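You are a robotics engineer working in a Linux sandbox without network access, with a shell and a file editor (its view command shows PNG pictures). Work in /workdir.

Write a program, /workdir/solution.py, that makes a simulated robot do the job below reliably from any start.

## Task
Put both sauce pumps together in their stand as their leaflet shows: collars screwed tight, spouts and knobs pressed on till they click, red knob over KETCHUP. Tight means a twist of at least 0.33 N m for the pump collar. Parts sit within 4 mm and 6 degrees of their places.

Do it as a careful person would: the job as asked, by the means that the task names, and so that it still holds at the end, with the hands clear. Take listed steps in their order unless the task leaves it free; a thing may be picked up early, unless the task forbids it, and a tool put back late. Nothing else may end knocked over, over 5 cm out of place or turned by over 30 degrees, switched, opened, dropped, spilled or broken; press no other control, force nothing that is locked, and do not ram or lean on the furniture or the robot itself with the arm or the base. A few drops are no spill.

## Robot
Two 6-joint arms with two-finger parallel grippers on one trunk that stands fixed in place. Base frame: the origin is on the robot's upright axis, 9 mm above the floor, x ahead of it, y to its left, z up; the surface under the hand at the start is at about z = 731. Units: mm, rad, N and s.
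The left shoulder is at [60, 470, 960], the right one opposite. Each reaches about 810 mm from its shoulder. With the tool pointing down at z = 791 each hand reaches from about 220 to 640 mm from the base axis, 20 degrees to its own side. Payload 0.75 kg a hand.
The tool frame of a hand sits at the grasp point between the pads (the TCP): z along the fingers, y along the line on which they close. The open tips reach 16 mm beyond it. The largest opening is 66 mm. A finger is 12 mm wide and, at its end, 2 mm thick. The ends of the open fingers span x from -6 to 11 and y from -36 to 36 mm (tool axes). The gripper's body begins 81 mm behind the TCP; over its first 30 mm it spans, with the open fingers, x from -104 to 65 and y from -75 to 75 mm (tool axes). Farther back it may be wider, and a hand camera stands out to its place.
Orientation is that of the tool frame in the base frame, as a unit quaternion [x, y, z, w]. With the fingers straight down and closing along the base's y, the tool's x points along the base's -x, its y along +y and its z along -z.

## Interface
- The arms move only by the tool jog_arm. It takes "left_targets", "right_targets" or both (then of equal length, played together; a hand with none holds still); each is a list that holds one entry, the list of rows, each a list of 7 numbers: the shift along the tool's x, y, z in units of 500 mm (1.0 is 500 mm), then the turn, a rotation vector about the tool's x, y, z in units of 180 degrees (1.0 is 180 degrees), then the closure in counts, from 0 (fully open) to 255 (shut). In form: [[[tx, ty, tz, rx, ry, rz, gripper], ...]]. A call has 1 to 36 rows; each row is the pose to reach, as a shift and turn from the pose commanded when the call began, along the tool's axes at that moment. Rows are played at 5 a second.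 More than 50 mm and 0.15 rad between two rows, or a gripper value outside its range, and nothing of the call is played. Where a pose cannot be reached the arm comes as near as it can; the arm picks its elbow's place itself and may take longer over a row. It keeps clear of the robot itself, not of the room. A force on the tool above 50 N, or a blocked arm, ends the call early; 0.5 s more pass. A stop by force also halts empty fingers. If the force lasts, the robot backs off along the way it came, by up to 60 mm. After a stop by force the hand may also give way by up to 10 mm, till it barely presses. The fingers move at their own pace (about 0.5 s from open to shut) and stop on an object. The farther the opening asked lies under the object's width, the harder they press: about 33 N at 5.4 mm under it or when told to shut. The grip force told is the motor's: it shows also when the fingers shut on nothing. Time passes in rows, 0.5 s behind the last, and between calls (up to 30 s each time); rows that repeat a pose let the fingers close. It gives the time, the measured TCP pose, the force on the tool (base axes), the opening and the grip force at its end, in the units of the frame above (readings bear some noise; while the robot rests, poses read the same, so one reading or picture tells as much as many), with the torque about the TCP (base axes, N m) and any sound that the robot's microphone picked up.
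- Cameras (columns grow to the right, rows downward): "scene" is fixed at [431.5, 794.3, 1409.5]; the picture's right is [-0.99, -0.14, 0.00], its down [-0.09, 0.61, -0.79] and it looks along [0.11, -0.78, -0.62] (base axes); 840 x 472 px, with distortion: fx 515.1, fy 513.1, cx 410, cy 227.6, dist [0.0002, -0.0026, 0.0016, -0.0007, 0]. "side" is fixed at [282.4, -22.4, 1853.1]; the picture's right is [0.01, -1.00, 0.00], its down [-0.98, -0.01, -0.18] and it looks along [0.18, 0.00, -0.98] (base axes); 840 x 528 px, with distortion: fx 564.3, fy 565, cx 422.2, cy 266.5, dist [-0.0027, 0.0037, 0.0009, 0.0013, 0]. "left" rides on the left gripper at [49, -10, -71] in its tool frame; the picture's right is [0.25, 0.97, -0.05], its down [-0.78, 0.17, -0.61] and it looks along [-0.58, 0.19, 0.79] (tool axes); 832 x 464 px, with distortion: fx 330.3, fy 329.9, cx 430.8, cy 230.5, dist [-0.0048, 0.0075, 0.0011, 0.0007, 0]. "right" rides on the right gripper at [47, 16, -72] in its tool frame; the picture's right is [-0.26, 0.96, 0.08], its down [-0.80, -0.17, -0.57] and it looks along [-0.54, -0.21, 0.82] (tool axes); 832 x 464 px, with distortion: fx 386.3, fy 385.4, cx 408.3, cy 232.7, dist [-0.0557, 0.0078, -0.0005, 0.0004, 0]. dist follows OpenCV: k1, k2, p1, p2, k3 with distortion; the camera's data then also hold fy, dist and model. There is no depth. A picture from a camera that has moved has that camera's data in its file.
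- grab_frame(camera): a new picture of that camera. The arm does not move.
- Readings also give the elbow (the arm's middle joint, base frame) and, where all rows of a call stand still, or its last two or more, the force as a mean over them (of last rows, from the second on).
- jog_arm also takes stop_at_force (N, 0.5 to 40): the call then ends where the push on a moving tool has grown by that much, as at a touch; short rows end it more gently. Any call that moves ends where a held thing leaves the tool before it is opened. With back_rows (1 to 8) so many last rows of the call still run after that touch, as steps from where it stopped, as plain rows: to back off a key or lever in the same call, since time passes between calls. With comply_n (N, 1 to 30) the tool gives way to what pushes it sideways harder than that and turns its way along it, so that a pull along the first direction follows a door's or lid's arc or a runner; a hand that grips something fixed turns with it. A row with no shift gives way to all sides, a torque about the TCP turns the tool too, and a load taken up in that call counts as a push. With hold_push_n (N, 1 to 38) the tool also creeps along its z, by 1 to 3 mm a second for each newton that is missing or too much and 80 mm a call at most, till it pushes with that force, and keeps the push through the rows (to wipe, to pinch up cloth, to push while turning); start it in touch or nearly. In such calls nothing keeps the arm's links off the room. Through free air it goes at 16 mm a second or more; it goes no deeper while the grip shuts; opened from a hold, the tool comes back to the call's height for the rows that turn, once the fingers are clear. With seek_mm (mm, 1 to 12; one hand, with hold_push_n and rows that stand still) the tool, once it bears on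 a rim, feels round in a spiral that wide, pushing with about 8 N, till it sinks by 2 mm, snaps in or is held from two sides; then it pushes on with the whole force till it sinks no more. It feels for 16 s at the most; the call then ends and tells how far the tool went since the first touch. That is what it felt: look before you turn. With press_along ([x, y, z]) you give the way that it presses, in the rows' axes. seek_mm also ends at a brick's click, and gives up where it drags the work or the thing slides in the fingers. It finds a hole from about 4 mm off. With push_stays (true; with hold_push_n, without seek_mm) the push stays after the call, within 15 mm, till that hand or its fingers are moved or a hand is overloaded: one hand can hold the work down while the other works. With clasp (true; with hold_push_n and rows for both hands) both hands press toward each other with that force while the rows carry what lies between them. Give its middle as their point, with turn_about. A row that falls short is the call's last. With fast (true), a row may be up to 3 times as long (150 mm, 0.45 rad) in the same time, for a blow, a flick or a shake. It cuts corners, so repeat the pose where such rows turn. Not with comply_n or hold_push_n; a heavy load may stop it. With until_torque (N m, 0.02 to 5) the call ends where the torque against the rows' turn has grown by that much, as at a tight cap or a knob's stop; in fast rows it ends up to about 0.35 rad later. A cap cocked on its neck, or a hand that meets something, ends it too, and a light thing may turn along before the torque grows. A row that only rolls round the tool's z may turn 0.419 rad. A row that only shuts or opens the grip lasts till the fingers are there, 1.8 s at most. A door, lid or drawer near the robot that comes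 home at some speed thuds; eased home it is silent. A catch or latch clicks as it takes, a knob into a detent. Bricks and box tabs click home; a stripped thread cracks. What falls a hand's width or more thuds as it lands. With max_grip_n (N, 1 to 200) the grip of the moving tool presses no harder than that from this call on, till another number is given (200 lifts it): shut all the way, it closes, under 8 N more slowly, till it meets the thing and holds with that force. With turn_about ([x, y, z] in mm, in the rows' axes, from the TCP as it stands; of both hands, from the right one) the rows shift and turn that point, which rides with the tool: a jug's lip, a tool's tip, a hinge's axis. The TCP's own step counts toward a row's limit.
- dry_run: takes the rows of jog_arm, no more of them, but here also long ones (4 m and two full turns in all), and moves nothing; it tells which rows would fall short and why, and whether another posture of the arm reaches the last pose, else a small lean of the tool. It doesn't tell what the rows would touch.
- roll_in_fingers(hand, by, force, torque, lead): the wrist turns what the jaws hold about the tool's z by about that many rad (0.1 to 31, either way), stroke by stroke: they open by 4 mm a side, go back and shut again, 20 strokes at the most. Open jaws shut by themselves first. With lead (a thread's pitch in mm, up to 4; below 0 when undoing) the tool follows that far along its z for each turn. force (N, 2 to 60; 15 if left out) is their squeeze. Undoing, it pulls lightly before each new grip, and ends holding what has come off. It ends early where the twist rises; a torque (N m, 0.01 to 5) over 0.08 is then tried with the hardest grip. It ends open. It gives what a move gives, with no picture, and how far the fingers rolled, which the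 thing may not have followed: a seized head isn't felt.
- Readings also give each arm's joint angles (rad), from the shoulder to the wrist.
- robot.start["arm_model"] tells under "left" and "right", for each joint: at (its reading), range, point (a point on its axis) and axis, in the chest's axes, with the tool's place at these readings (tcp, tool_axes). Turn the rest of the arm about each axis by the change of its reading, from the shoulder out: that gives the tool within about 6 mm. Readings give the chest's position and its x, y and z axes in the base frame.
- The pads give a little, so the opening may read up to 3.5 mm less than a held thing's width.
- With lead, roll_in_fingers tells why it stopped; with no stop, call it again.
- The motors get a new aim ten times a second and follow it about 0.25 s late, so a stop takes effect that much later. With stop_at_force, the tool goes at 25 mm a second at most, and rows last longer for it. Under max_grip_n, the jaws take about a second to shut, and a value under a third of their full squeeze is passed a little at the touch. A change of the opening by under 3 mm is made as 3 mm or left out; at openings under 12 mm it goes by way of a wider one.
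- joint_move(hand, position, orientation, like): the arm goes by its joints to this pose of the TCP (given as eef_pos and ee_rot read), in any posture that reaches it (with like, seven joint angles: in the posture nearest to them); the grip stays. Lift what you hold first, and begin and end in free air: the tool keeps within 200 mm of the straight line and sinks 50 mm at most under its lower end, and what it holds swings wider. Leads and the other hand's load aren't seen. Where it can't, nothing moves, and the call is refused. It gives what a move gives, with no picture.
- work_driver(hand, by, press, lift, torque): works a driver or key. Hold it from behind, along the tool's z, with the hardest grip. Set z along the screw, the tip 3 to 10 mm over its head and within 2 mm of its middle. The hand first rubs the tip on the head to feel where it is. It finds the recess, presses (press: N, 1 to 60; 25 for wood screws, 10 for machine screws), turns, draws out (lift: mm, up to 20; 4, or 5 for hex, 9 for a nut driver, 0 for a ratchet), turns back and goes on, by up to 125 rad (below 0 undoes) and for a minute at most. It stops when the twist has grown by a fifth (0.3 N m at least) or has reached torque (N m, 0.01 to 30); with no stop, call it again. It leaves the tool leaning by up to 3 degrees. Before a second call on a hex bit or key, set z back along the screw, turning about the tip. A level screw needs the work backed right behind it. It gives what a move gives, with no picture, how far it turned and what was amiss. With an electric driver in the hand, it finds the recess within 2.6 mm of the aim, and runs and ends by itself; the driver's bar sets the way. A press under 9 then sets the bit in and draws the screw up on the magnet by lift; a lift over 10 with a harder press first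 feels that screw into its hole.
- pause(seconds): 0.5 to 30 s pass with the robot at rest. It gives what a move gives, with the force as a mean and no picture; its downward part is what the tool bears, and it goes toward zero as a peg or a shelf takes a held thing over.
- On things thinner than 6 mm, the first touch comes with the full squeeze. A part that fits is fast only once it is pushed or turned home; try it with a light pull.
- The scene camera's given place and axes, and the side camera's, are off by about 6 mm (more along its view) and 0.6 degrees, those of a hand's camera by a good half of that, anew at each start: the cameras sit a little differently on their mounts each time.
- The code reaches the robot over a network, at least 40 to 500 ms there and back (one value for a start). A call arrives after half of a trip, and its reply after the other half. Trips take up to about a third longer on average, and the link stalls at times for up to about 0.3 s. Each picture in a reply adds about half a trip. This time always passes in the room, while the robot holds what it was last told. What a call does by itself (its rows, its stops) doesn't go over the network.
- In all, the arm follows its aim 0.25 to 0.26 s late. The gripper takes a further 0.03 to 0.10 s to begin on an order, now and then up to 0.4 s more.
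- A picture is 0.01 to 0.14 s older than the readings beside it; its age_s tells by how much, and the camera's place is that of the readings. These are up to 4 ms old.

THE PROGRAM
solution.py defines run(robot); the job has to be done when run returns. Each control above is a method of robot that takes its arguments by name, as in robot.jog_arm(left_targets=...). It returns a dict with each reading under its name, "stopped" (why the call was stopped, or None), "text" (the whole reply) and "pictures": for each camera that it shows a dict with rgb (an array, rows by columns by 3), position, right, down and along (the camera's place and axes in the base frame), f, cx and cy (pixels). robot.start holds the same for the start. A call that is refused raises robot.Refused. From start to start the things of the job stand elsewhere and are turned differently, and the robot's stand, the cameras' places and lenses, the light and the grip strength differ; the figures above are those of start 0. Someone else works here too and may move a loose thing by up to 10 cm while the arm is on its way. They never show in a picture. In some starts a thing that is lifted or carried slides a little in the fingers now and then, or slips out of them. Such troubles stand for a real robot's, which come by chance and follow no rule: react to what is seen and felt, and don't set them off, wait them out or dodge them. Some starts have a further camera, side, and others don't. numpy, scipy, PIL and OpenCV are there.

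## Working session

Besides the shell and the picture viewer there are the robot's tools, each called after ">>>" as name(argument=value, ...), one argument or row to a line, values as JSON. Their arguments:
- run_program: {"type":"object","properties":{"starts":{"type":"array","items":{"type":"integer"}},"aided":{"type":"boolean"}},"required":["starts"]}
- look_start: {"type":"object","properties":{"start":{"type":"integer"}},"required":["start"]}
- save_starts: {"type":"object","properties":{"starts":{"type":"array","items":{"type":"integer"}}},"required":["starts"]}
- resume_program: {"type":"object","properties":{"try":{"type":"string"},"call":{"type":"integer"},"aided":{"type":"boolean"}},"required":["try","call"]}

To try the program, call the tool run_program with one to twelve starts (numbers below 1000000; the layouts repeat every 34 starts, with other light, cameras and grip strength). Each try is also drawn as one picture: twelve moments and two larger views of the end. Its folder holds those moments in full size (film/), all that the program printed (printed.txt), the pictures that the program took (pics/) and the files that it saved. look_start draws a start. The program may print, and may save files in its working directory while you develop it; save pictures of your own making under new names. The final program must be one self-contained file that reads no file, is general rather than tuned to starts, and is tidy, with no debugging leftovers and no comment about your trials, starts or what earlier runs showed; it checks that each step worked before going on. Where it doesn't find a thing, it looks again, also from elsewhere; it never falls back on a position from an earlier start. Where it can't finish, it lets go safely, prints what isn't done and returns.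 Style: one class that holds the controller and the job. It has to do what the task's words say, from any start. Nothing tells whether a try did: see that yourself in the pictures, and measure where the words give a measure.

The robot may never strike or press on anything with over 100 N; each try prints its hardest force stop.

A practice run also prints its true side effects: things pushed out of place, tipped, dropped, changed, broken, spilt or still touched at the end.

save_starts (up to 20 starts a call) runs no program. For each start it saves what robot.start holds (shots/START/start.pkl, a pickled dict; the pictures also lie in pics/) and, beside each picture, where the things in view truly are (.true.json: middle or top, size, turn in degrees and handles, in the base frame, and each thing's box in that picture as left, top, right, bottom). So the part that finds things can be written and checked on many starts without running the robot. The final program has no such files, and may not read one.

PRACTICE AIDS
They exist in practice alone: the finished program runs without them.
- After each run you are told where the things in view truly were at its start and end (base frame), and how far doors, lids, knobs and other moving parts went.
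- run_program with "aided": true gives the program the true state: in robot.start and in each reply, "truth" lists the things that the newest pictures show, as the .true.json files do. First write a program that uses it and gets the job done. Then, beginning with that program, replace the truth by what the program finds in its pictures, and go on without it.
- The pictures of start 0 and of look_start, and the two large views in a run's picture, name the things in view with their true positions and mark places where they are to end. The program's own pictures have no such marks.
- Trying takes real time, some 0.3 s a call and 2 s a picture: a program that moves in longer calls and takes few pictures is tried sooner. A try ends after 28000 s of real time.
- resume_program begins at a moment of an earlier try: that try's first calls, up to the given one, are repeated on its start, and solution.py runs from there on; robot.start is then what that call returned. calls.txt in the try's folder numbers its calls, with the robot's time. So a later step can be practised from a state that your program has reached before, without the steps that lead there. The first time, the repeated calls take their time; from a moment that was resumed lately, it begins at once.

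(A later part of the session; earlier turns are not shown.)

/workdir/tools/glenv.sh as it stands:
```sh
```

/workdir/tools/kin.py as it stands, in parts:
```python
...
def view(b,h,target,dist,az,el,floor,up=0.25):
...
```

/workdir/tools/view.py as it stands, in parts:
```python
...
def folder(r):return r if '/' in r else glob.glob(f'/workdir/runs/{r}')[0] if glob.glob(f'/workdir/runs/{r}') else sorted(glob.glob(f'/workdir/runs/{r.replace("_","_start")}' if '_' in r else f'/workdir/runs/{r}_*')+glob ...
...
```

```bash
cd /workdir && cat code/e_know.py
```

```text
# -------------------------------------------------------------------------------------------------- the job

FAINT, PLAIN = .2, .45
TIGHT, VERY_TIGHT = .42, .6
PASSING = (.2, .2, .2, .6, .6, .6)


class PumpAssembly:
    """Knows where things are, moves the arms and does the job.

    All that has a place is a frame in one tree: parts hang from the mat, from the part that they sit in or from a
    hand. One Kalman filter holds these frames, the common scale of the parts and the offsets of the joints.
    A step that goes wrong raises RuntimeError and is tried again from what is then seen.
    """

    def __init__(self, robot):
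        self.robot, self.net, self.random = robot, load_net(), np.random.default_rng(0)
        self.frames, self.parts, self.views, self.arms, self.cameras, self.seated = [], [], [], [], {}, {}
        self.offsets, self.moves, self.clicks, self.surveyed = np.r_[-.03, np.zeros(12)], 0, 0, False
        self.P = np.diag(np.r_[.04, np.tile([.6, .5, .6, 1.7, 1.7, 4], 2) * DEG] ** 2)
        self.mat = self.add_frame(None, np.eye(4), np.zeros(6), "mat")
        self.stand = self.add_part(STAND, (0, 0, .2, .7, .7, 0))
        self.landmarks = [self.mat] + [self.add_frame(self.mat, np.eye(4), (0, 0, 0, 1.5, 1.5, 0), f"holder{number}")
                                       for number in range(len(HOLDERS))]
        self.add_frame(self.mat, pose(about(Y, .52), (165, 0, 0)), shape="leaflets")
        for number, hand in enumerate(HANDS):
            self.arms.append(Record(hand=hand, shoulder=np.array([60., 470 * SIDE[hand], 960]), opening=WIDE_OPEN,
                                    slot=slice(1 + 6 * number, 7 + 6 * number), trim=np.zeros(6),
                                    parked=np.array([-.1 * SIDE[hand], -.45, 1.95, 0, 1.25, 0]), aim=None,
                                    in_step=False, held=None, squeeze=FULL_SQUEEZE, last_opening=WIDE_OPEN))
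        self.note(robot.start)
        for arm, other in zip(self.arms, self.arms[::-1]):
            arm.other, arm.last_seen = other, arm.reading
            arm.tool = self.add_frame(None, np.eye(4), PASSING, arm=arm)
            arm.fingers = [self.add_frame(arm.tool, np.eye(4), shape="finger") for _ in range(2)]
            arm.mount = inverse(arm.reading) @ camera_pose(robot.start["pictures"][arm.hand])
            self.cameras[arm.hand] = self.add_frame(arm.tool, arm.mount, (.35, .35, .35, 3, 3, 4))
        for name, picture in robot.start["pictures"].items():
            if name not in HANDS:
                self.cameras[name] = self.add_frame(None, camera_pose(picture), (.5, .5, .5, 7, 7, 7))

    # ------------------------------------------------------------------------------------- where things are

    @property
    def scale(self):
        return np.exp(self.offsets[0])

    def add_frame(self, parent, T, spread=None, shape=None, arm=None):
        frame = Record(parent=parent, T=T, shape=shape, arm=arm, slot=None, known=True, number=len(self.frames),
                       scales=shape not in (None, "finger"))
        self.frames.append(frame)
        if spread is not None:
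            frame.slot, self.P = slice(len(self.P), len(self.P) + 6), np.pad(self.P, (0, 6))
            self.loosen(frame, spread)
        return frame

    def add_part(self, kind, spread):
        part = self.add_frame(self.mat, np.eye(4), spread, kind.name)
        part.kind, part.known, part.bay, part.fit, part.home, part.picks = kind, kind is STAND, None, None, False, 0
        self.parts.append(part)
        return part

    def loosen(self, frame, spread, keep=0.):
        """Makes a frame as unsure as the spread (degrees, mm) says, keeping a share of what was known."""
        self.P[frame.slot] *= keep
        self.P[:, frame.slot] *= keep
        root = np.diag(np.multiply(spread, [DEG] * 3 + [1] * 3))
        if frame.scales and frame.parent and frame.parent.arm:
            root[3:, :3] = skew(TIPS / 2 - frame.T[:3, 3]) @ root[:3, :3]
        self.P[frame.slot, frame.slot] += root @ root.T * (1 - keep ** 2)

    def size(self, frame):
        return self.scale if frame and frame.scales else 1

    def angles(self, arm):
        return arm.q + self.offsets[arm.slot]

    def base_of(self, frame):
        if frame.parent:
            return self.pose_of(frame.parent)
        return links(frame.arm.shoulder, self.angles(frame.arm))[3] if frame.arm else np.eye(4)

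    def pose_of(self, frame):
        return self.base_of(frame) @ stretched(frame.T, self.size(frame.parent))

    def in_world(self, frame, T):
        return self.pose_of(frame) @ stretched(T, self.size(frame))

    def in_frame(self, frame, W):
        return stretched(inverse(self.pose_of(frame)) @ W, 1 / self.size(frame))

    def hang(self, part, parent, spread):
        part.T, part.parent = self.in_frame(parent, self.pose_of(part)), parent
        self.loosen(part, spread)

    def twists(self, frame):
        """How a frame turns and shifts, about the origin, with each of the filter's unknowns."""
        J, base = self.twists(frame.parent) if frame.parent else np.zeros((6, len(self.P))), self.base_of(frame)
        R, shift = base[:3, :3], base[:3, :3] @ frame.T[:3, 3] * self.size(frame.parent)
        if frame.arm:
            J[:, frame.arm.slot] = joint_twists(frame.arm.shoulder, self.angles(frame.arm))
        if frame.parent and frame.parent.scales:
            J[3:, 0] += shift
        if frame.slot:
            J[:, frame.slot] = np.block([[R, 0 * R], [skew(base[:3, 3] + shift) @ R, R * self.size(frame.parent)]])
        return J

    def belief(self):
        return self.offsets, [frame.T for frame in self.frames], self.P.copy()

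    def believe(self, belief, step=None):
        self.offsets, poses, self.P = belief[0], belief[1], belief[2].copy()
        for frame, T in zip(self.frames, poses):
            frame.T = nudged(T, step[frame.slot]) if frame.slot and step is not None else T
        if step is not None:
            self.offsets = self.offsets + step[:len(self.offsets)]

    # ---------------------------------------------------------------------------------------------- looking

    def in_sight(self, view):
        """The frames that a view may show, and their meshes and poses in its camera."""
        to_camera, frames, items = inverse(self.pose_of(view.camera)), [], []
        for frame in self.frames:
            if frame.shape and frame.known and (view.moves == self.moves or not frame.parent or not frame.parent.arm):
                shape, M = MESHES[frame.shape], scaled(to_camera @ self.pose_of(frame), self.size(frame))
                middle = apply(M, shape.middle)
                if (np.abs(middle[:2]) < middle[2] * view.centre * 1.1 / view.focal + 1.7 * shape.radius).all():
                    frames.append(frame)
                    items.append((shape, M))
        return frames, items

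    def fit(self, views, wanted, shaken=False):
        """Fits all that is unsure to the outlines of some frames; gives (points matched, points due) for each."""
        start, step, numbers = self.belief(), np.zeros(len(self.P)), {frame.number for frame in wanted}
        if shaken:
            step = self.random.multivariate_normal(step, self.P, check_valid="ignore", method="eigh")
            self.believe(start, step)
        for cooling in .55 ** np.arange(12):
            H, g, widest, tally = np.zeros_like(self.P), np.zeros_like(step), 0, np.zeros((len(self.frames), 2))
            for view in views:
                frames, items = self.in_sight(view)
                which = [k for k, frame in enumerate(frames) if frame.number in numbers
                         and (frame.shape != "finger" or frame.parent is view.camera.parent)]
                edge, C = outline(items, view.focal, 9, which), self.pose_of(view.camera)
                slope = np.c_[edge.normal, -(edge.normal * edge.P[:, :2]).sum(1) / edge.P[:, 2]] @ C[:3, :3].T
                zoom = view.focal / edge.P[:, 2]
                rows = np.c_[np.cross(apply(C, edge.P), slope), slope] * zoom[:, None]
                spread, moves, camera = np.zeros(len(rows)), {}, self.twists(view.camera)
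                for k in np.unique(edge.item):
                    A, own = self.twists(frames[k]) - camera, edge.item == k
                    A[3:, 0] -= C[:3, :3] @ items[k][1][:3, 3] * frames[k].scales
                    spread[own], moves[k] = np.sqrt(np.abs((rows[own] @ (A @ self.P @ A.T) * rows[own]).sum(1))), A
                spread, grain = np.minimum(spread, 25) * cooling, np.hypot(.6, .2 * zoom)
                offset, trust, hidden = edge_offsets(view, edge, 2.5 * spread + 4 * grain)
                weight = trust / (1 + (offset / (1.5 * grain + 1.2 * spread)) ** 2) ** 2 / (grain ** 2 + spread ** 2 / 10)
                for k, A in moves.items():
                    own = edge.item == k
                    terms = np.c_[rows[own], offset[own], grain[own]]
                    S = terms.T @ (terms * weight[own, None]) * 25 / (25 + own.sum())
                    S -= np.outer(S[7], S[7]) / (S[7, 7] + 6)
                    H, g = H + A.T @ S[:6, :6] @ A, g + A.T @ S[:6, 6]
                    due = own & ~hidden
                    tally[frames[k].number] += (due & (trust > 0) & (np.abs(offset) < 2 * grain)).sum(), due.sum()
                    widest = max(widest, np.median(spread[own] / grain[own]))
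            P = np.linalg.solve(np.eye(len(H)) + self.P @ H, self.P)
            step = P @ (g + H @ step)
            self.believe(start, step)
            if widest < .6 and cooling < 1:
                break
        self.P = (P + P.T) / 2
        return tally

    def take_in(self, pictures):
        """Corrects what is known by new pictures, and notes which parts do not show where they should."""
        views = [develop(self.net, picture) for picture in pictures.values()]
        for view, name in zip(views, pictures):
            view.camera, view.moves = self.cameras[name], self.moves
        wanted, fingers = self.landmarks + self.parts, []
        for arm in self.arms:
            if arm.hand in pictures:
                self.note_pose(arm, camera_pose(pictures[arm.hand]) @ inverse(arm.mount), arm.q)
            keep, arm.last_seen = np.exp(-span(arm.last_seen, arm.reading) / 150), arm.reading
            arm.tool.T = nudged(np.eye(4), gap(np.eye(4), arm.tool.T) * keep)
            self.loosen(arm.tool, PASSING, keep)
            for finger, side in zip(arm.fingers, (np.eye(4), MIRROR)):
                finger.T = side @ pose(at=Y * arm.width / 2)
            fingers += arm.fingers * (not self.surveyed)
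        start, tries = self.belief(), []
        while len(tries) < (2 if self.surveyed else 12) and not any(found.quality > .62 for found in tries):
            matched, due = self.fit(views, wanted + fingers, bool(tries)).T
            quality = sum(matched[frame.number] for frame in wanted) / (sum(due[frame.number] for frame in wanted) + 10)
            tries.append(Record(quality=quality, belief=self.belief(), matched=matched, due=due))
            self.believe(start)
        best = max(tries, key=lambda found: found.quality)
        for part in self.parts:
            part.fit = best.matched[part.number] / best.due[part.number] if best.due[part.number] >= 20 else None
        amiss = [part.number for part in self.parts if part.fit is not None and part.fit < .3]
        if amiss and self.surveyed:
            self.fit(views, [frame for frame in wanted if frame.number not in amiss])
        elif best.quality > .4 or self.surveyed:
            self.believe(best.belief)
        else:
            return 0
        for view in views:
            view.camera = Record(parent=self.mat, T=self.in_frame(self.mat, self.pose_of(view.camera)), slot=None,
                                 arm=None)
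        self.views = self.views[-11:] + views
        return best.quality

    def pictures(self, *cameras):
        return {name: self.listen(self.robot.grab_frame(camera=name))["pictures"][name] for name in cameras}

    def look(self, *cameras):
        """Takes pictures in; a loose part that does not show at its place is followed if it plainly shows nearby."""
        self.take_in(self.pictures(*cameras))
        for part in self.parts * self.surveyed:
            if part.parent is self.mat and part.bay is None and part.fit is not None and part.fit < FAINT:
                was = part.T
                if not (self.find(part, self.views[-len(cameras):]) > PLAIN and norm((part.T - was)[:3, 3]) < 150):
                    part.T, part.known, part.fit = was, True, 0
                    self.lay(part, 1.5)

    def inspect(self, part, *cameras):
        """Looks at a part and tells whether it may be there; where it shows badly, poses farther off are tried."""
        def score(poses):
            return likeness(part.kind, self.in_frame(self.mat, self.in_world(part.parent, poses)), views)

        self.look(*cameras)
        views, loose = self.views[-len(cameras):], part.parent is self.mat
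        if part.fit is not None and part.fit < PLAIN:
            tries, former = [(part.fit, self.belief())], score(part.T)
            self.loosen(part, (4, 12, 4, 5, 1.5, 5) if part.parent.arm else (5, 5, 8, 4, 4, 1 if loose else 4))
            start = self.belief()
            poses = nudged(part.T, 1.5 * self.random.multivariate_normal(np.zeros(6), self.P[part.slot, part.slot], 1000))
            for part.T in [part.T, *poses[np.argsort(-score(poses))[:4]]]:
                matched, due = self.fit(views, [part])[part.number]
                if matched > max(PLAIN, part.fit + .15) * (due + 5) and score(part.T) > former - .1:
                    tries.append((matched / (due + 5), self.belief()))
                self.believe(start)
            part.fit, best = max(tries, key=lambda found: found[0])
            self.believe(best)
        return part.fit is None or part.fit > FAINT or not loose and score(part.T) > .3

    def ground(self, points, margin=0):
        """The height of the mat or the table under points of the mat's frame."""
        return np.where((np.abs(points[..., :2] + (19.9, 0)) + margin < (159.9, 410.2)).all(-1), 0, TABLE_Z)

    def guesses(self, kind, views):
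        """Place by place, likely poses (in the mat's frame) of a kind of part among the pixels that no known part explains."""
        worth, sights, open_views = kind.worth, [np.zeros((0, 7))], []
        for view in views:
            rows, columns = np.nonzero(worth[view.labels] > .5)
            rays, labels, C = rays_through(view, rows, columns), view.labels.copy(), view.camera.T
            landing = apply(C, rays * -C[2, 3] / np.minimum(rays @ C[2, :3], -.01)[:, None])
            taken = np.zeros_like(labels)
            taken[rows, columns] = cast([item for item in self.in_sight(view)[1] if worth[item[0].labels].max() > .5], rays)[1]
            taken = cv2.dilate(taken, np.ones((9, 9)))[rows, columns] > 0
            taken |= (np.abs(landing[:, :2] + (70, 0)) > (320, 620)).any(1)
            labels[rows[taken], columns[taken]] = BEYOND
            open_views.append(Record(**{**vars(view), "labels": labels}))
            sights.append(np.c_[0 * rays + C[:3, 3], rays @ C[:3, :3].T, labels[rows, columns]][~taken])
        sights = np.concatenate(sights)
        if len(sights) < 12:
            return

        def climb(poses):
            for size in .6 ** np.arange(7):
                steps = self.random.normal(0, size, (len(poses), 24, 6)) * (np.arange(24) > 0)[:, None]
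                tries = nudged(poses[:, None] @ middle, steps * [.07, .07, .2, wide, wide, 2.5]) @ inverse(middle)
                scores = likeness(kind, tries, open_views)
                poses, scores = tries[np.arange(len(poses)), scores.argmax(1)], scores.max(1)
                best = np.argsort(-scores)[:int(6 + 14 * size)]
                poses, scores = poses[best], scores[best]
            return poses, scores

        count, wide, middle = 1500, 1 + kind.shape.radius / 9, pose(at=kind.dots.mean(0))
        origin, ray, label = np.split(self.random.choice(sights, count), [3, 6], axis=1)
        poses = pose(about(Z, self.random.uniform(0, 2 * np.pi, count))) @ self.random.choice(kind.rests, count)
        poses[::8] = pose(turn(self.random.normal(0, .5, (len(poses[::8]), 3)))) @ poses[::8]
        dot = kind.dots[(self.random.random((count, len(kind.dots))) + (kind.shape.labels[kind.faces] == label)).argmax(1)]
        dot = (poses @ pose(at=dot))[:, :3, 3]
        fall = np.minimum(ray[:, 2:], -.02)
        level = np.where(np.arange(count) % 4, self.ground(origin + ray * (dot - origin)[:, 2:] / fall),
                         self.random.uniform(0, 125, count))
        poses = shifted(poses, origin + ray * (level[:, None] + (dot - origin)[:, 2:]) / fall - dot)
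        poses = poses[np.argsort(-likeness(kind, poses, open_views) + .2 * (level > 0))]
        turned = np.array([pose(about(Z, azimuth * DEG)) @ rest for rest in kind.rests for azimuth in range(
            0, 360 // kind.turns if abs(rest[2, 2]) > .99 else 360, 30)])
        for _ in range(4):
            best = climb(poses[:12])[0][0]
            lowest = apply(best, kind.shape.V)[:, 2].min()
            near, scores = climb(np.r_[shifted(turned, ((best - turned) @ middle)[:, :3, 3] * [1, 1, 0] + lowest * Z), best[None]])
            found = []
            for T in near[scores > max(.8 * scores[0], .3)]:
                if len(found) < 5 and all(span(T @ middle, nearest_like(kind, other, T) @ middle, 25) > 8 for other in found):
                    found.append(T)
            yield found
            poses = poses[np.argsort(norm(((poses - best) @ middle)[:, :2, 3]) < 50, kind="stable")]

    def find(self, part, views):
        """Seeks a part in some views; tells how well it fits there."""
        self.hang(part, self.mat, np.zeros(6))
        former, part.known, tries = [part.T] if part.known else [], False, [(0, part.T)]
        for poses in itertools.chain([former], self.guesses(part.kind, views)):
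            for part.T in poses:
                for _ in range(2):
                    part.known = True
                    self.loosen(part, (5, 5, 6, 3, 3, 2.5))
                    matched, due = self.fit(views, [part])[part.number]
                    tries += [(matched / (due + 15), part.T)] * int(matched > .3 * (due + 15))
                    if not .15 < matched / (due + 15) < .65:
                        break
            part.known = False
            if max(found[0] for found in tries) > .5:
                break
        part.fit, part.T = max(tries, key=lambda found: found[0])
        part.known = bool(part.fit > 0)
        self.lay(part, 1.5)
        if part.known and part.kind.name == "knob":
            part.red = self.redness(part, L.knob)
        return part.fit

    def lay(self, part, slack):
        """Takes a loose part not to sink into the ground, and to rest flat on it if it nearly does."""
        kind, points = part.kind, apply(part.T, part.kind.shape.V)
        part.T = shifted(part.T, (self.ground(points, 6) - points[:, 2]).max(initial=0) * Z)
        middle = apply(part.T, kind.shape.middle)
        if kind.name == "ball":
            part.T = pose(at=middle - kind.shape.middle)
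            return self.loosen(part, (0, 0, 0, slack, slack, 1))
        if kind.turns == ROUND:
            part.T = part.T @ pose(about(Z, np.arctan2(part.T[2, 1], part.T[2, 0])))
        flat = swung(part.T, aligning(part.T[:3, 2], Z * np.sign(part.T[2, 2] + 1e-9)), middle)
        air = apply(flat, kind.shape.V)[:, 2].min() - self.ground(middle)
        if span(flat, part.T, max(kind.shape.radius, 40)) < 3.5 and abs(air) < 3 and kind.name != "spout":
            part.T = shifted(flat, -air * Z)
            return self.loosen(part, (.3, .3, slack, slack, slack, .4))
        return self.loosen(part, (2.5, 2.5, 1.5 * slack, slack, slack, 1))

    def redness(self, frame, label, side=0):
        """How red the pixels with a label are on a frame, or on its one side."""
        colours = [np.zeros((0, 3))]
        for view in self.views:
            rows, columns = np.nonzero(view.labels == label)
            rays, M = rays_through(view, rows, columns), inverse(self.in_frame(frame, self.pose_of(view.camera)))
            depth, _, owner = cast([(MESHES[frame.shape], M)], rays)
            colours.append(view.rgb[rows, columns][(owner == 0) & (apply(inverse(M), rays * depth[:, None])[:, 1] * side >= 0)])
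        red, green, _ = np.concatenate(colours).T
        return np.median((red - green) / (red + green + 1)) if len(red) else 0
```

```bash
cd /workdir && cat code/d_parts.py code/c_arms.py
```

```text
# ------------------------------------------------------------------------------------------------ the parts

TABLE_Z, ROUND = -8.2, 24


def solid(z0, z1, outer=0, inner=-9999, at=(0, 0), half=(0, 0)):
    """What lies between two heights and between two distances from a rectangle."""
    return Record(at=np.array([*at, (z0 + z1) / 2], "f"), half=np.array([*half, (z1 - z0) / 2], "f"),
                  inner=inner, outer=outer)


def distance_to(body, points):
    def corner(a, b):
        return np.hypot(np.maximum(a, 0), np.maximum(b, 0)) + np.minimum(np.maximum(a, b), 0)

    x, y, z = (np.abs(points[..., k] - body.at[k]) - body.half[k] for k in range(3))
    radius = corner(x, y)
    return corner(np.maximum(radius - body.outer, body.inner - radius), z)


SOLIDS = {
    "stand": [solid(0, 84.2, half=(59.4, 111.8)), solid(0, 11.5, 0, -2.9, (TRAY_X, 0), (31.6, 107)),
              solid(0, 8.1, at=(-32.6, 0), half=(92, 111.8))],
    "mat": [solid(0, height, outer, at=(x, y)) for x, y, outer, _, height in HOLDERS],
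    "ground": [solid(-99, -1.5, at=(-19.9, 0), half=(159.9, 410.2)), solid(-999, TABLE_Z - 1.5, half=(999, 999))],
    "leaflets": [solid(0, 315, at=(95, 0), half=(105, 480))],
    "platform": [solid(0, 838, half=(205, 720))],
    "pan": [solid(0, 14, 5, 2.1, half=(21.5, 95)), solid(0, 3, 4, half=(21.5, 95))],
    "grate": [solid(0, 16, half=(21.5, 94.5))],
    "jar": [solid(0, 92, 7, 4.4, half=(43, 38)), solid(0, 3, 6, half=(43, 38))],
    "lid": [solid(0, 8.1, half=(52, 47)), solid(8, 24.6, 18.9, at=(NECK_X, 0)), solid(8, 22.5, 10.4, at=(SOCKET_X, 0))],
    "barrel": [solid(0, 85, 13.7), solid(85, 95, 17.5, 12)],
    "ball": [solid(0, 16, 7.5)],
    "spring": [solid(0, 50, 10)],
    "plunger": [solid(0, 13, 10.3), solid(13, 73, 5.9)],
    "collar": [solid(0, 26.5, 24.4)],
    "knob": [solid(0, 15, 13.9), solid(15, 30, 21)],
    "spout": [solid(14.3, 33, 8.5), solid(0, 52, 4.65), solid(47.6, 57, 4.65, at=(-30, 0), half=(26, 0)),
              solid(33.7, 50, 4.65, at=(-62, 0))],
}


def grips(point, width, azimuths=(0,), tilts=range(-170, 181, 10), banks=(0,), beyond=8, lowest=-99, cost=0, play=9):
    """Grips that pinch a part at a point, with the tips so far beyond it but not under a lowest height.

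    Each is (pose of the tips in the part, width, opening on the way there, cost); the angles are in degrees.
    """
    found = []
    for azimuth, tilt, bank in itertools.product(azimuths, tilts, banks):
        T = pose(tool_axes(azimuth * DEG, tilt * DEG, bank * DEG), point) @ pose(at=beyond * Z)
        rise = max(lowest - T[2, 3] + 5 * abs(T[2, 0]), 0)
        for extra, more in ((play, 0), (.6 * play, .8))[:1 + (play > 6)]:
            found.append((shifted(T, rise * Z), width, min(width + 2 * extra, WIDE_OPEN), cost + more))
    return found


def part_kind(name, host, seat, mouth, drop, turns, ups, holds, pushes=()):
    """What is known of a kind of part.

    It belongs at a seat in its host. On the way down it first meets the assembly at the height of its mouth
    above that seat, and it is let go at the height of its drop. It looks the same so many times in a turn about
    z, and it can rest with any of the ups pointing up. It is carried with one of the holds and put in with up to its
    force, after which it may stand proud by some mm; a push fit is then pressed home with one of the pushes.
    """
    shape, random = MESHES[name], np.random.default_rng(0)
    likes = pose(about(Z, np.arange(turns) * 2 * np.pi / turns))
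    flips = {"ball": np.arange(0, 71, 10), "spring": np.array([0, 180])}.get(name, np.zeros(1))
    likes = (likes[:, None] @ swung(np.eye(4), about(Y, -flips * DEG), shape.middle)).reshape(-1, 4, 4)
    rests = [pose(R, -(R @ shape.middle) * [1, 1, 0] - (shape.V @ R[2]).min() * Z)
             for R in (aligning(np.array(up, float), Z) for up in ups)]
    corners = shape.V[shape.F]
    area = norm(np.cross(corners[:, 1] - corners[:, 0], corners[:, 2] - corners[:, 0]))
    share = area / np.bincount(shape.labels, area)[shape.labels] ** .7
    face = np.searchsorted(np.cumsum(share), (np.arange(96) + .5) / 96 * share.sum())
    dots = (corners[face] * random.dirichlet([1, 1, 1], 96)[..., None]).sum(1)
    cloud = (corners[:, None] * random.dirichlet([.4] * 3, (len(corners), 24))[..., None]).sum(2).reshape(-1, 3)
    cloud = cloud[np.unique((cloud / (3 + shape.radius / 6)).round(), True, axis=0)[1]]
    worth = np.full(256, .3 if name == "stand" else -.15)
    worth[[L.room, L.mat]], worth[[L.robot, BEYOND]], worth[np.isin(ALIKE, ALIKE[shape.labels])] = -1, 0, .6
    holds, pushes = (Record(**dict(zip(("tips", "widths", "openings", "costs"), map(np.array, zip(*rows))))) if rows else None
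                     for rows in (holds, pushes))
    return Record(name=name, host=host, seat=np.array(seat, float), mouth=mouth, drop=drop, turns=turns, likes=likes,
                  proud={"plunger": 36, "collar": 15, "knob": 9, "spout": 10}.get(name, 2.6),
                  force={"plunger": 34, "knob": 10, "spout": 10}.get(name, 0),
                  bays=(0,) if name in ("pan", "grate") else (1, -1), rests=np.array(rests), shape=shape,
                  worth=worth, dots=dots, faces=face, cloud=cloud, holds=holds, pushes=pushes)


LEANS, AROUND = range(-70, 71, 5), range(0, 360, 15)
KINDS = {kind.name: kind for kind in (
    part_kind("pan", "stand", (TRAY_X, 0, 8.2), 3.3, 0, 2, [Z, -Z],
              sum((grips((-25.1, y, 10), 2.8, (90, 270), LEANS, lowest=5.5, cost=abs(y) / 15, play=5)
                   for y in (-40, -20, 0, 20, 40)), grips((0, 98.6, 10), 2.8, (0, 180), LEANS, lowest=5.5, cost=6, play=5))),
    part_kind("grate", "pan", (0, 0, 3.3), 10.7, 5, 2, [Z, -Z],
              sum((grips((0, y, 13), 43, (90, 270), LEANS, lowest=8, cost=abs(y) / 10, play=5) for y in (-40, -20, 0, 20, 40)), [])),
    part_kind("jar", "stand", (0, BAY_Y, 8.2), 76, 0, 2, [Z, X, Y],
              grips((48.8, 0, 87), 2.4, (90, 270), LEANS, lowest=80.5, play=6)
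              + grips((0, 43.8, 87), 2.4, (0, 180), LEANS, lowest=80.5, play=6)),
    part_kind("lid", "jar", (0, 0, 86.3), 6, 0, 1, [Z],
              grips((NECK_X, 0, 19), 37.4, AROUND, range(-40, 61, 10), beyond=7, lowest=10.5)),
    part_kind("barrel", "lid", (NECK_X, 0, -60.4), 85, 7, ROUND, [Z, (1, 0, .046), -Z],
              grips((0, 0, 90), 35, beyond=9, lowest=81)),
    part_kind("ball", "barrel", (0, 0, 6.7), 91, 91, ROUND, [Z],
              grips((0, 0, 8), 16, tilts=(0,), beyond=5.5)),
    part_kind("spring", "barrel", (0, 0, 8.3), 86.7, 60, ROUND, [Z, X],
              grips((0, 0, 41), 20, beyond=7.5)),
    part_kind("plunger", "barrel", (0, 0, 58.4), 36.6, 0, ROUND, [Z, (1, 0, -.075)],
              grips((0, 0, 58), 11.8, beyond=9) + grips((0, 0, 50), 11.8, beyond=5.5, cost=1),
              grips((0, 0, 63), 11.8, beyond=9)),
    part_kind("collar", "lid", (NECK_X, 0, 12.3), 59, 8, ROUND, [Z, X, -Z],
              grips((0, 0, 15), 48.6, beyond=8)),
    part_kind("knob", "plunger", (0, 0, 60), 13, 2, ROUND, [Z, X, -Z, (.9, 0, .43)],
              grips((0, 0, 21), 42, beyond=8),
              grips((3, 0, 0), 0, tilts=range(10, 61, 10), beyond=0, lowest=31, play=0)),
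    part_kind("spout", "lid", (SOCKET_X, 0, 8.2), 14.3, 2, 1, [(.08, 1, 0), (.08, -1, 0), Z],
              sum((grips((x, 0, 52.3), 9.3, banks=(90, -90), beyond=3.8, cost=5, play=7) for x in (-20, -40)),
                  grips((0, 0, 26), 17, AROUND, range(-90, 91, 10), beyond=6.5)),
              sum((grips((4, 0, 0), 9.3, (azimuth,), range(10, 81, 10), beyond=0, lowest=34.5, cost=abs(azimuth) / 3, play=6)
                   for azimuth in range(-20, 21, 5)), [])),
)}
STAND = part_kind("stand", "mat", (0, 0, 0), 0, 0, 1, [Z], ())


def nearest_like(kind, W, like, scale=1):
    """Of the poses in which a part looks as at W, the one that is turned most like another."""
    if kind.name == "ball":
        return shifted(like, apply(W - like, kind.shape.middle * scale))
    poses = W @ stretched(kind.likes, scale)
    W = poses[(poses[:, :3, :3] * like[:3, :3]).sum((1, 2)).argmax()]
    return W @ pose(about(Z, heading(inverse(W) @ like))) if kind.turns == ROUND else W


def likeness(kind, poses, views):
    """How well the labels in some views agree with a part at each of some poses in the mat's frame."""
    total = 0
    for view in views:
        M = inverse(view.camera.T) @ poses
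        points = apply(M, kind.dots)
        found = labels_at(view, points[..., :2] / np.maximum(points[..., 2:], 1))
        front = inverse(M)[..., :3, 3] @ kind.shape.N[kind.faces].T > kind.shape.D[kind.faces]
        named = front & (found == kind.shape.labels[kind.faces])
        total = total + kind.worth[found].mean(-1) + .6 * named.sum(-1) / (front.sum(-1) + 1)
    return total


def backed(T, by):
    """A tool pose drawn back, half along the fingers and half upward."""
    return shifted(T, unit(Z - T[..., :3, 2]) * by)


# ------------------------------------------------------------------------------------------------- the arms

HANDS = ("left", "right")
SIDE = {"left": 1, "right": -1}
UPPER_ARM, FOREARM, HAND = np.array([60., 0, 300]), 300, 199.7
WIDE_OPEN, FULL_SQUEEZE = 66, 200
JOINT_LOW, JOINT_HIGH = np.array([-3, -1.78, .07, -3, -1.8, -3]), np.array([3, 1.19, 3, 3, 2.15, 3])
TIPS = np.array([3.2, 0, 16.7])
BENT = np.array([0, 0, 0, 0, 9, 0])
LEAST_MOVE = np.array([.035, .035, .05, .12, .08, .2]) * DEG
STIFFNESS = np.array([65, 240, 235, 58, 78, 30]) * 1000.
MIRROR = np.diag([1., -1, 1, 1])
DOWN = np.diag([-1., 1, -1])


def links(shoulder, q):
    """Poses of the upper arm, the forearm, the rolled forearm and the tool at joint angles q (..., 6)."""
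    upper = pose(about(Z, q[..., 0]) @ about(Y, q[..., 1]), shoulder)
    fore = upper @ pose(about(Y, q[..., 2] - np.pi / 2), UPPER_ARM)
    rolled = fore @ pose(about(X, q[..., 3]), FOREARM * X)
    tool = rolled @ pose(about(Y, q[..., 4]) @ about(X, q[..., 5])) @ pose(about(Y, np.pi / 2), HAND * X)
    return upper, fore, rolled, tool


def joints(shoulder, T, near=np.zeros(6)):
    """Joint angles for tool poses, and the angle by which they keep off their limits (below 0: out of reach)."""
    wrist = T[..., :3, 3] - HAND * T[..., :3, 2] - shoulder
    upper, lean = norm(UPPER_ARM), np.arctan2(UPPER_ARM[0], UPPER_ARM[2])
    stretch = (norm(wrist) ** 2 - upper ** 2 - FOREARM ** 2) / (2 * upper * FOREARM)
    bend = np.arccos(np.clip(stretch, -1, .99))
    swing = np.arctan2(wrist[..., 1], wrist[..., 0])
    pitch = (np.arctan2(norm(wrist[..., :2]), wrist[..., 2]) - lean
             - np.arctan2(FOREARM * np.sin(bend), upper + FOREARM * np.cos(bend)))
    M = about(Y, np.pi / 2 - pitch - bend - lean) @ about(Z, -swing) @ T[..., :3, :3] @ about(Y, -np.pi / 2)
    one, other = (np.stack([swing, pitch, bend + lean, np.arctan2(sign * M[..., 1, 0], -sign * M[..., 2, 0]),
                            sign * np.arccos(np.clip(M[..., 0, 0], -1, 1)),
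                            np.arctan2(sign * M[..., 0, 1], sign * M[..., 0, 2])], -1) for sign in (1, -1))
    q = np.where((norm(one - near) < norm(other - near))[..., None], one, other)
    return q, np.minimum(np.minimum(q - JOINT_LOW, JOINT_HIGH - q).min(-1), 3 * (.975 - stretch))


def joint_twists(shoulder, q):
    """Each joint's axis and the speed that it gives to the point at the origin, as columns."""
    upper, fore, rolled, tool = links(shoulder, q)
    axes = np.array([Z, upper[:3, 1], upper[:3, 1], fore[:3, 0], rolled[:3, 1], tool[:3, 2]])
    return np.r_[axes.T, np.cross([shoulder, shoulder, fore[:3, 3]] + [rolled[:3, 3]] * 3, axes).T]


def sag_and_play(q):
    """How far the joints hang beyond their aim by their weight, and how far friction holds them back."""
    upper, fore, rolled, tool = links(np.zeros(3), q)
    hand = .08 * tool[..., :3, 2]
    forearm = hand + .452 * fore[..., :3, 0]
    whole = forearm + .00261 * fore[..., :3, 3]
    load = np.stack([9.81 * (np.cross(Z, lever) * axis).sum(-1) for lever, axis in (
        (whole, Z), (whole, upper[..., :3, 1]), (forearm, upper[..., :3, 1]), (hand, fore[..., :3, 0]),
        (hand, rolled[..., :3, 1]), (hand, Z))], -1)
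    return ((load * [0, .123, .11, 1.2, .5, 0] + [0, .1, 0, 0, 0, 0]) * DEG,
            (np.abs(load) * [0, .06, 0, 0, 0, 0] + [.24, .15, .37, .12, .1, .12]) * DEG)


def joint_line(stops, step=.025):
    """Joint angles every few steps on straight lines through some stops."""
    stops = np.array(stops)
    way = np.r_[0, np.cumsum(norm(np.diff(stops, axis=0) * [1, 1, .7, .35, .35, .25]) + 1e-9)]
    marks = np.linspace(0, way[-1], int(way[-1] / step) + 2)
    return np.transpose([np.interp(marks, way, angles) for angles in stops.T])


def eased(rows):
    """The shares of a way that a few more than so many rows cover, starting and ending slowly."""
    steps = np.arange(int(rows + 1.7)) + .5
    steps = np.minimum(steps, steps[::-1]).clip(None, 1.7)
    return np.cumsum(steps) / steps.sum()


def tool_axes(azimuth, tilt, bank=0):
    """The tool leaning from straight down toward an azimuth, with the camera on its near side."""
    return about(Z, azimuth) @ about(X, bank) @ about(Y, -np.asarray(tilt, float)) @ DOWN


def balls_in(x0, x1, y0, y1, z0, z1, radius):
    """Balls (x, y, z, radius) that fill a box, with a little to spare."""
    rows = [np.linspace(a + radius, b - radius, max(round((b - a) / radius / 1.5), 1))
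            for a, b in ((x0, x1), (y0, y1), (z0, z1))]
    return [(*centre, radius * 1.15 + 3) for centre in itertools.product(*rows)]


def finger_balls():
    found, levels = [], [-64, -50, -39.5, 16.7]
    for z in (16.7, 14, 11, 7.5, 3.5, -1, -6, -12, -19, -27, -36, -46, -56, -66):
        spare = max(10 - z, 0) / 25
        x0, x1 = np.interp(z, levels, [-24, -27, -21.9, -1.8]), np.interp(z, levels, [26, 28, 19, 8.3])
        faces = np.interp(z, levels, [8.9, 7, 5.65, .16]), np.interp(z, levels, [24.6, 24.6, 24.6, 1.15])
        found += [(x, y, z + .109 * y, spare) for x in np.linspace(x0, x1, 3) for y in faces[z > 12:]]
    return np.array(found)


FINGER_BALLS = finger_balls()
PALM_BALLS = np.array(balls_in(-27, 27, -75, 75, -108, -80, 14) + balls_in(-104, -24, -23, 23, -145, -100, 20)
                      + balls_in(-30, 30, -32, 32, -230, -108, 27) + balls_in(27, 65, -24, 24, -111, -72, 10))


def hand_balls(opening):
    finger = FINGER_BALLS + [0, opening / 2, 0, 0]
    return np.r_[finger, finger @ MIRROR, PALM_BALLS]
```

```bash
cd /workdir && . tools/env.sh && sed -i 's/s\/^ (\[0-9\]+) \[0-9.\]+\/\\1\//s\/^ ?([0-9]+) [0-9.]+\/\\1\//' tools/env.sh && . tools/env.sh && grep "^tr_" tools/env.sh && cat tools/dev.py && D=$(python -c "import view;print(view.folder('021_71'))") && grep -n "Trouble\|!!" $D/trace.txt | cut -c1-140 | head -40
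```

```text
tr_(){ awk -v a=$2 -v b=$3 '$1>=a && $1<=b' $(python -c "import view;print(view.folder('$1'))")/trace.txt | grep -v " trace \|  -> (\[" | sed -E 's/ +/ /g;s/\[ /[/g;s/^ ?([0-9]+) [0-9.]+/\1/;s/ \([0-9.]+s\)//;s/ left / L /;s/ right / R /' | cut -c1-${4:-150}; }
"""Development wrapper: logs calls, looks and states. Options in /workdir/dev.json."""
import sys,os,json,pickle,gzip,time,glob,traceback,shutil,functools,numpy as np
sys.path[:0]=['/workdir/build']
import sol
from sol import *
np.set_printoptions(precision=1,suppress=True,linewidth=170)
def desc(T):z=T[:3,2];return f'{T[:3,3]} t{np.degrees(np.arccos(np.clip(-z[2],-1,1))):.0f} a{np.degrees(np.arctan2(z[1],z[0])):.0f}'
def pdesc(T):return f'{T[:3,3]} tilt {np.degrees(np.arccos(np.clip(T[2,2],-1,1))):.1f} yaw {np.degrees(heading(T)):.1f}'
def short(v):
    if isinstance(v,Record):
        if hasattr(v,'hand'):return v.hand
        if hasattr(v,'kind'):return f'{v.kind.name}#{getattr(v,"number",v.bay)}'
        if hasattr(v,'name'):return v.name
        if hasattr(v,'number'):return str(v.shape)
        return '{'+' '.join(f'{k}={short(x)}' for k,x in vars(v).items())+'}'
    if isinstance(v,np.ndarray):return desc(v) if v.shape==(4,4) else str(v) if v.size<8 else f'arr{v.shape}'
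    if isinstance(v,(tuple,list)):return '('+','.join(short(x) for x in v[:6])+')'
    if isinstance(v,dict):return ','.join(map(str,v))
    if isinstance(v,float):return f'{v:.2f}'
    return str(v)
def save(c,path):
    d={k:v for k,v in vars(c).items() if k not in('robot','net')}
    with gzip.open(path,'wb',1) as f:pickle.dump(d,f)
def load(path,robot=None,cls=None):
    c=object.__new__(cls or PumpAssembly);vars(c).update(pickle.load(gzip.open(path)));c.robot=robot;c.net=sol.load_net()
    if not hasattr(c,'mat'):
        c.mat,c.stand=c.frames[:2];c.mat.shape,c.stand.shape='mat','stand';c.stand.T=np.eye(4);c.landmarks.pop(1);c.stand.kind,c.stand.bay,c.stand.fit=STAND,None,None;c.parts.insert(0,c.stand);c.surveyed=True;c.clicks=0
        for p in c.seated.values():
            if p.parent is c.mat:p.parent=c.stand
            if p.kind.name in('ball','spring'):p.T=pose(at=KINDS[p.kind.name].seat)
        for a in c.arms:a.squeeze=200;a.last_opening=a.opening
    if not hasattr(c,'moves'):
        c.moves=0
        for v in c.views:v.moves=-1
    for p in c.parts:
        p.kind=KINDS.get(p.kind.name,STAND)
        if not hasattr(p,'home'):p.home=p.bay is not None;p.picks=p.turned=p.clicks=0
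    return c
class Logged:
    def __init__(s,robot,n=0):s.r=robot;s.start=robot.start;s.n=n;s.t=robot.start.get('time',0);s.f=open('trace.txt','w',1);s.depth=0;s.log=open('calls.pkl','wb');s.looks=open('looks.pkl','wb');s.pic={};s.truth=None;s.mark=n;s.began=time.time();s.fits={}
    def say(s,*a):print(f'{s.n:4} {s.t:6.1f} '+' '*s.depth,*a,file=s.f)
    def __getattr__(s,name):
        def call(**k):
            if s.n-s.mark>OPT.get('patience',130) or time.time()-s.began>60*OPT.get('minutes',70):raise SystemExit('dev limit')
            try:r=getattr(s.r,name)(**k)
            except s.r.Refused as e:s.say('REFUSED',name,e);raise
            s.n+=1;s.t=r.get('time',s.t)
            for cam in r.get('pictures') or {}:s.pic[cam]=s.n
            if r.get('truth'):s.truth=r['truth']
            pickle.dump((s.n,name,k,{a:b for a,b in r.items() if a!='pictures'}),s.log);s.log.flush()
            ex=[l for l in r['text'].split('\n') if 'ound' in l and 'round' not in l or 'heard' in l or 'microph' in l]
            if r.get('stopped') or ex:s.say('!!',r.get('stopped'),*ex)
            return r
        return s.r.Refused if name=='Refused' else call
QUIET=set('''scale add_part listen add_frame loosen size angles base_of pose_of in_world in_frame hang twists belief believe in_sight fit take_in look ground guesses lay note_pose note play drive reach
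 cruise trace room obstacles load apart routes grips_of crowding strain holds spots berth over stir check_grip grips_well advance check_held make_room run pictures persist steps seat pose_in fetch lower_in'''.split())
class Dev(PumpAssembly):
    def steps(c):return [(k,b) for k,b in super().steps() if not((k.name,b) in c.seated and c.seated[k.name,b].home) and k.name not in OPT.get('skip',[]) and b*OPT.get('bay',{}).get(os.getcwd().split('_start')[1].split('_')[0],0)>=0]
    def persist(c,times,step,*a):return True if step==c.survey and c.surveyed else super().persist(times,step,*a)
    def take_in(c,pictures,*a,**k):
        t=time.process_time();r=super().take_in(pictures,*a,**k);R=c.robot
        frames=[(f.shape,c.pose_of(f),c.size(f),getattr(f,'fit',None),f.number,bool(f.parent and f.parent.arm)) for f in c.frames if f.shape and f.known]
        for name,v in zip(pictures,c.views[-len(pictures):]):
            pickle.dump(dict(n=R.pic.get(name,0),name=name,pic={k:x for k,x in pictures[name].items() if k!='rgb'},labels=cv2.imencode('.png',v.labels)[1],C=c.pose_of(v.camera),frames=frames,truth=R.truth,
                             offsets=c.offsets,tools={a.hand:(c.pose_of(a.tool),float(a.width),c.angles(a)) for a in c.arms}),R.looks)
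        R.looks.flush();R.fits={p.number:p.fit for p in c.parts};R.say('look',*pictures,f'stand {r:.2f}',' '.join(f'{p.kind.name[:3]}{p.number}:{p.fit:.2f}' for p in c.parts if p.fit is not None and (p.fit<.6 or p.parent.arm or p is getattr(c,'focus',None))),f'({time.process_time()-t:.1f}s)',
                              *[f'held {pdesc(c.pose_of(a.held))}' for a in c.arms if a.held]);return r
def traced(name):
    f=getattr(PumpAssembly,name)
    def g(c,*a,**k):
        R=c.robot
        if name in OPT.get('keep',['put_in','insert','screw','seek','set_down','pick','push_home','recover']):
            vs=c.views;c.views=[Record(**{**vars(v),'rgb':None}) for v in vs] if c.seated else vs;save(c,f'state_{R.n:04}_{name}.pkl');c.views=vs
        if name=='approach':c.focus=a[1]
        if name in('put_in','screw','push_home'):
            R.mark=R.n;R.say('real',round((time.time()-R.began)/60,1))
            if name=='put_in' and a[0].name==OPT.get('until'):raise SystemExit('dev end')
        leaf=name in('glide','open_to','travel','hop','find','plan','choose','redness','inspect')
        if not leaf and name!='close_in':R.say(name,*map(short,a),*[f'{x}={short(y)}' for x,y in k.items()])
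        R.depth+=1;t=time.process_time()
        try:r=f(c,*a,**k)
        except Exception as e:R.say('xx',name,repr(e)[:200]);raise
        finally:R.depth-=1
        t=time.process_time()-t;t=f'({t:.1f}s)' if t>.3 else ''
        if name=='glide':e=gap(a[1],c.pose_of(a[0].tool));R.say(name,a[0].hand,desc(a[1]),'err',e[3:],np.degrees(e[:3]),'F',a[0].force,'Mz',a[0].moment[2],'w',a[0].width,*map(short,k.values()))
        elif name=='open_to':R.say(name,a[0].hand,short(float(a[1])),'->',a[0].width)
        elif name in('travel','hop'):R.say(name,a[0].hand,desc(c.pose_of(a[0].tool)),'err',gap(links(a[0].shoulder,a[1])[3],c.base_of(a[0].tool))[3:] if a[1:] else '',t)
        elif name=='find':R.say(name,short(a[0]),f'{a[0].fit:.2f}',pdesc(c.pose_of(a[0])),t)
        elif name=='inspect':
            if a[0].fit is not None and a[0].fit!=R.fits.get(a[0].number):R.say('refit',short(a[0]),f'{a[0].fit:.2f}',pdesc(c.pose_of(a[0])),t)
        elif leaf:R.say(name,*map(short,a),'->',short(r),t)
        elif r is not None and name not in('carry',) and not(name in('close_in','watch') and r):R.say(' ->',short(r))
        return r
    return g
OPT=json.load(open('/workdir/dev.json')) if os.path.exists('/workdir/dev.json') else {}
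for n,f in vars(PumpAssembly).items():
    if callable(f) and n not in QUIET and n not in OPT.get('quiet',[]) and not n.startswith('_') and not isinstance(f,staticmethod):setattr(Dev,n,traced(n))
def run(robot):
    t0=time.process_time();open('code.py.txt','w').write(open('/workdir/build/sol.py').read().split('\nWEIGHTS = ')[0])
    if robot.start.get('time',0)>0:
        here=os.getcwd().split('_start')[1].split('_')[0]
        path=[p for p in OPT['states'] if p.split('_start')[1].split('/')[0].split('_')[0]==here][0];R=Logged(robot,int(path.split('state_')[1][:4]));c=load('/workdir/runs/'+path,R,Dev)
    else:R=Logged(robot);c=Dev(R)
    try:
        if OPT.get('script'):exec(open('/workdir/'+OPT['script']).read(),{**globals(),'c':c,'R':R})
        else:c.run()
    except SystemExit as e:R.say(e);print(e)
    except Exception:R.say(traceback.format_exc());print(traceback.format_exc()[-400:])
    save(c,f'state_{R.n:04}_end.pkl');print(f'calls {R.n} time {R.t:.0f} cpu {time.process_time()-t0:.0f} seated {len(c.seated)}')
1086: 761 1426.6      !! None heard: snap
1180: 824 1528.4      !! None heard: snap
1466:1010 1869.5      !! None heard: snap
```

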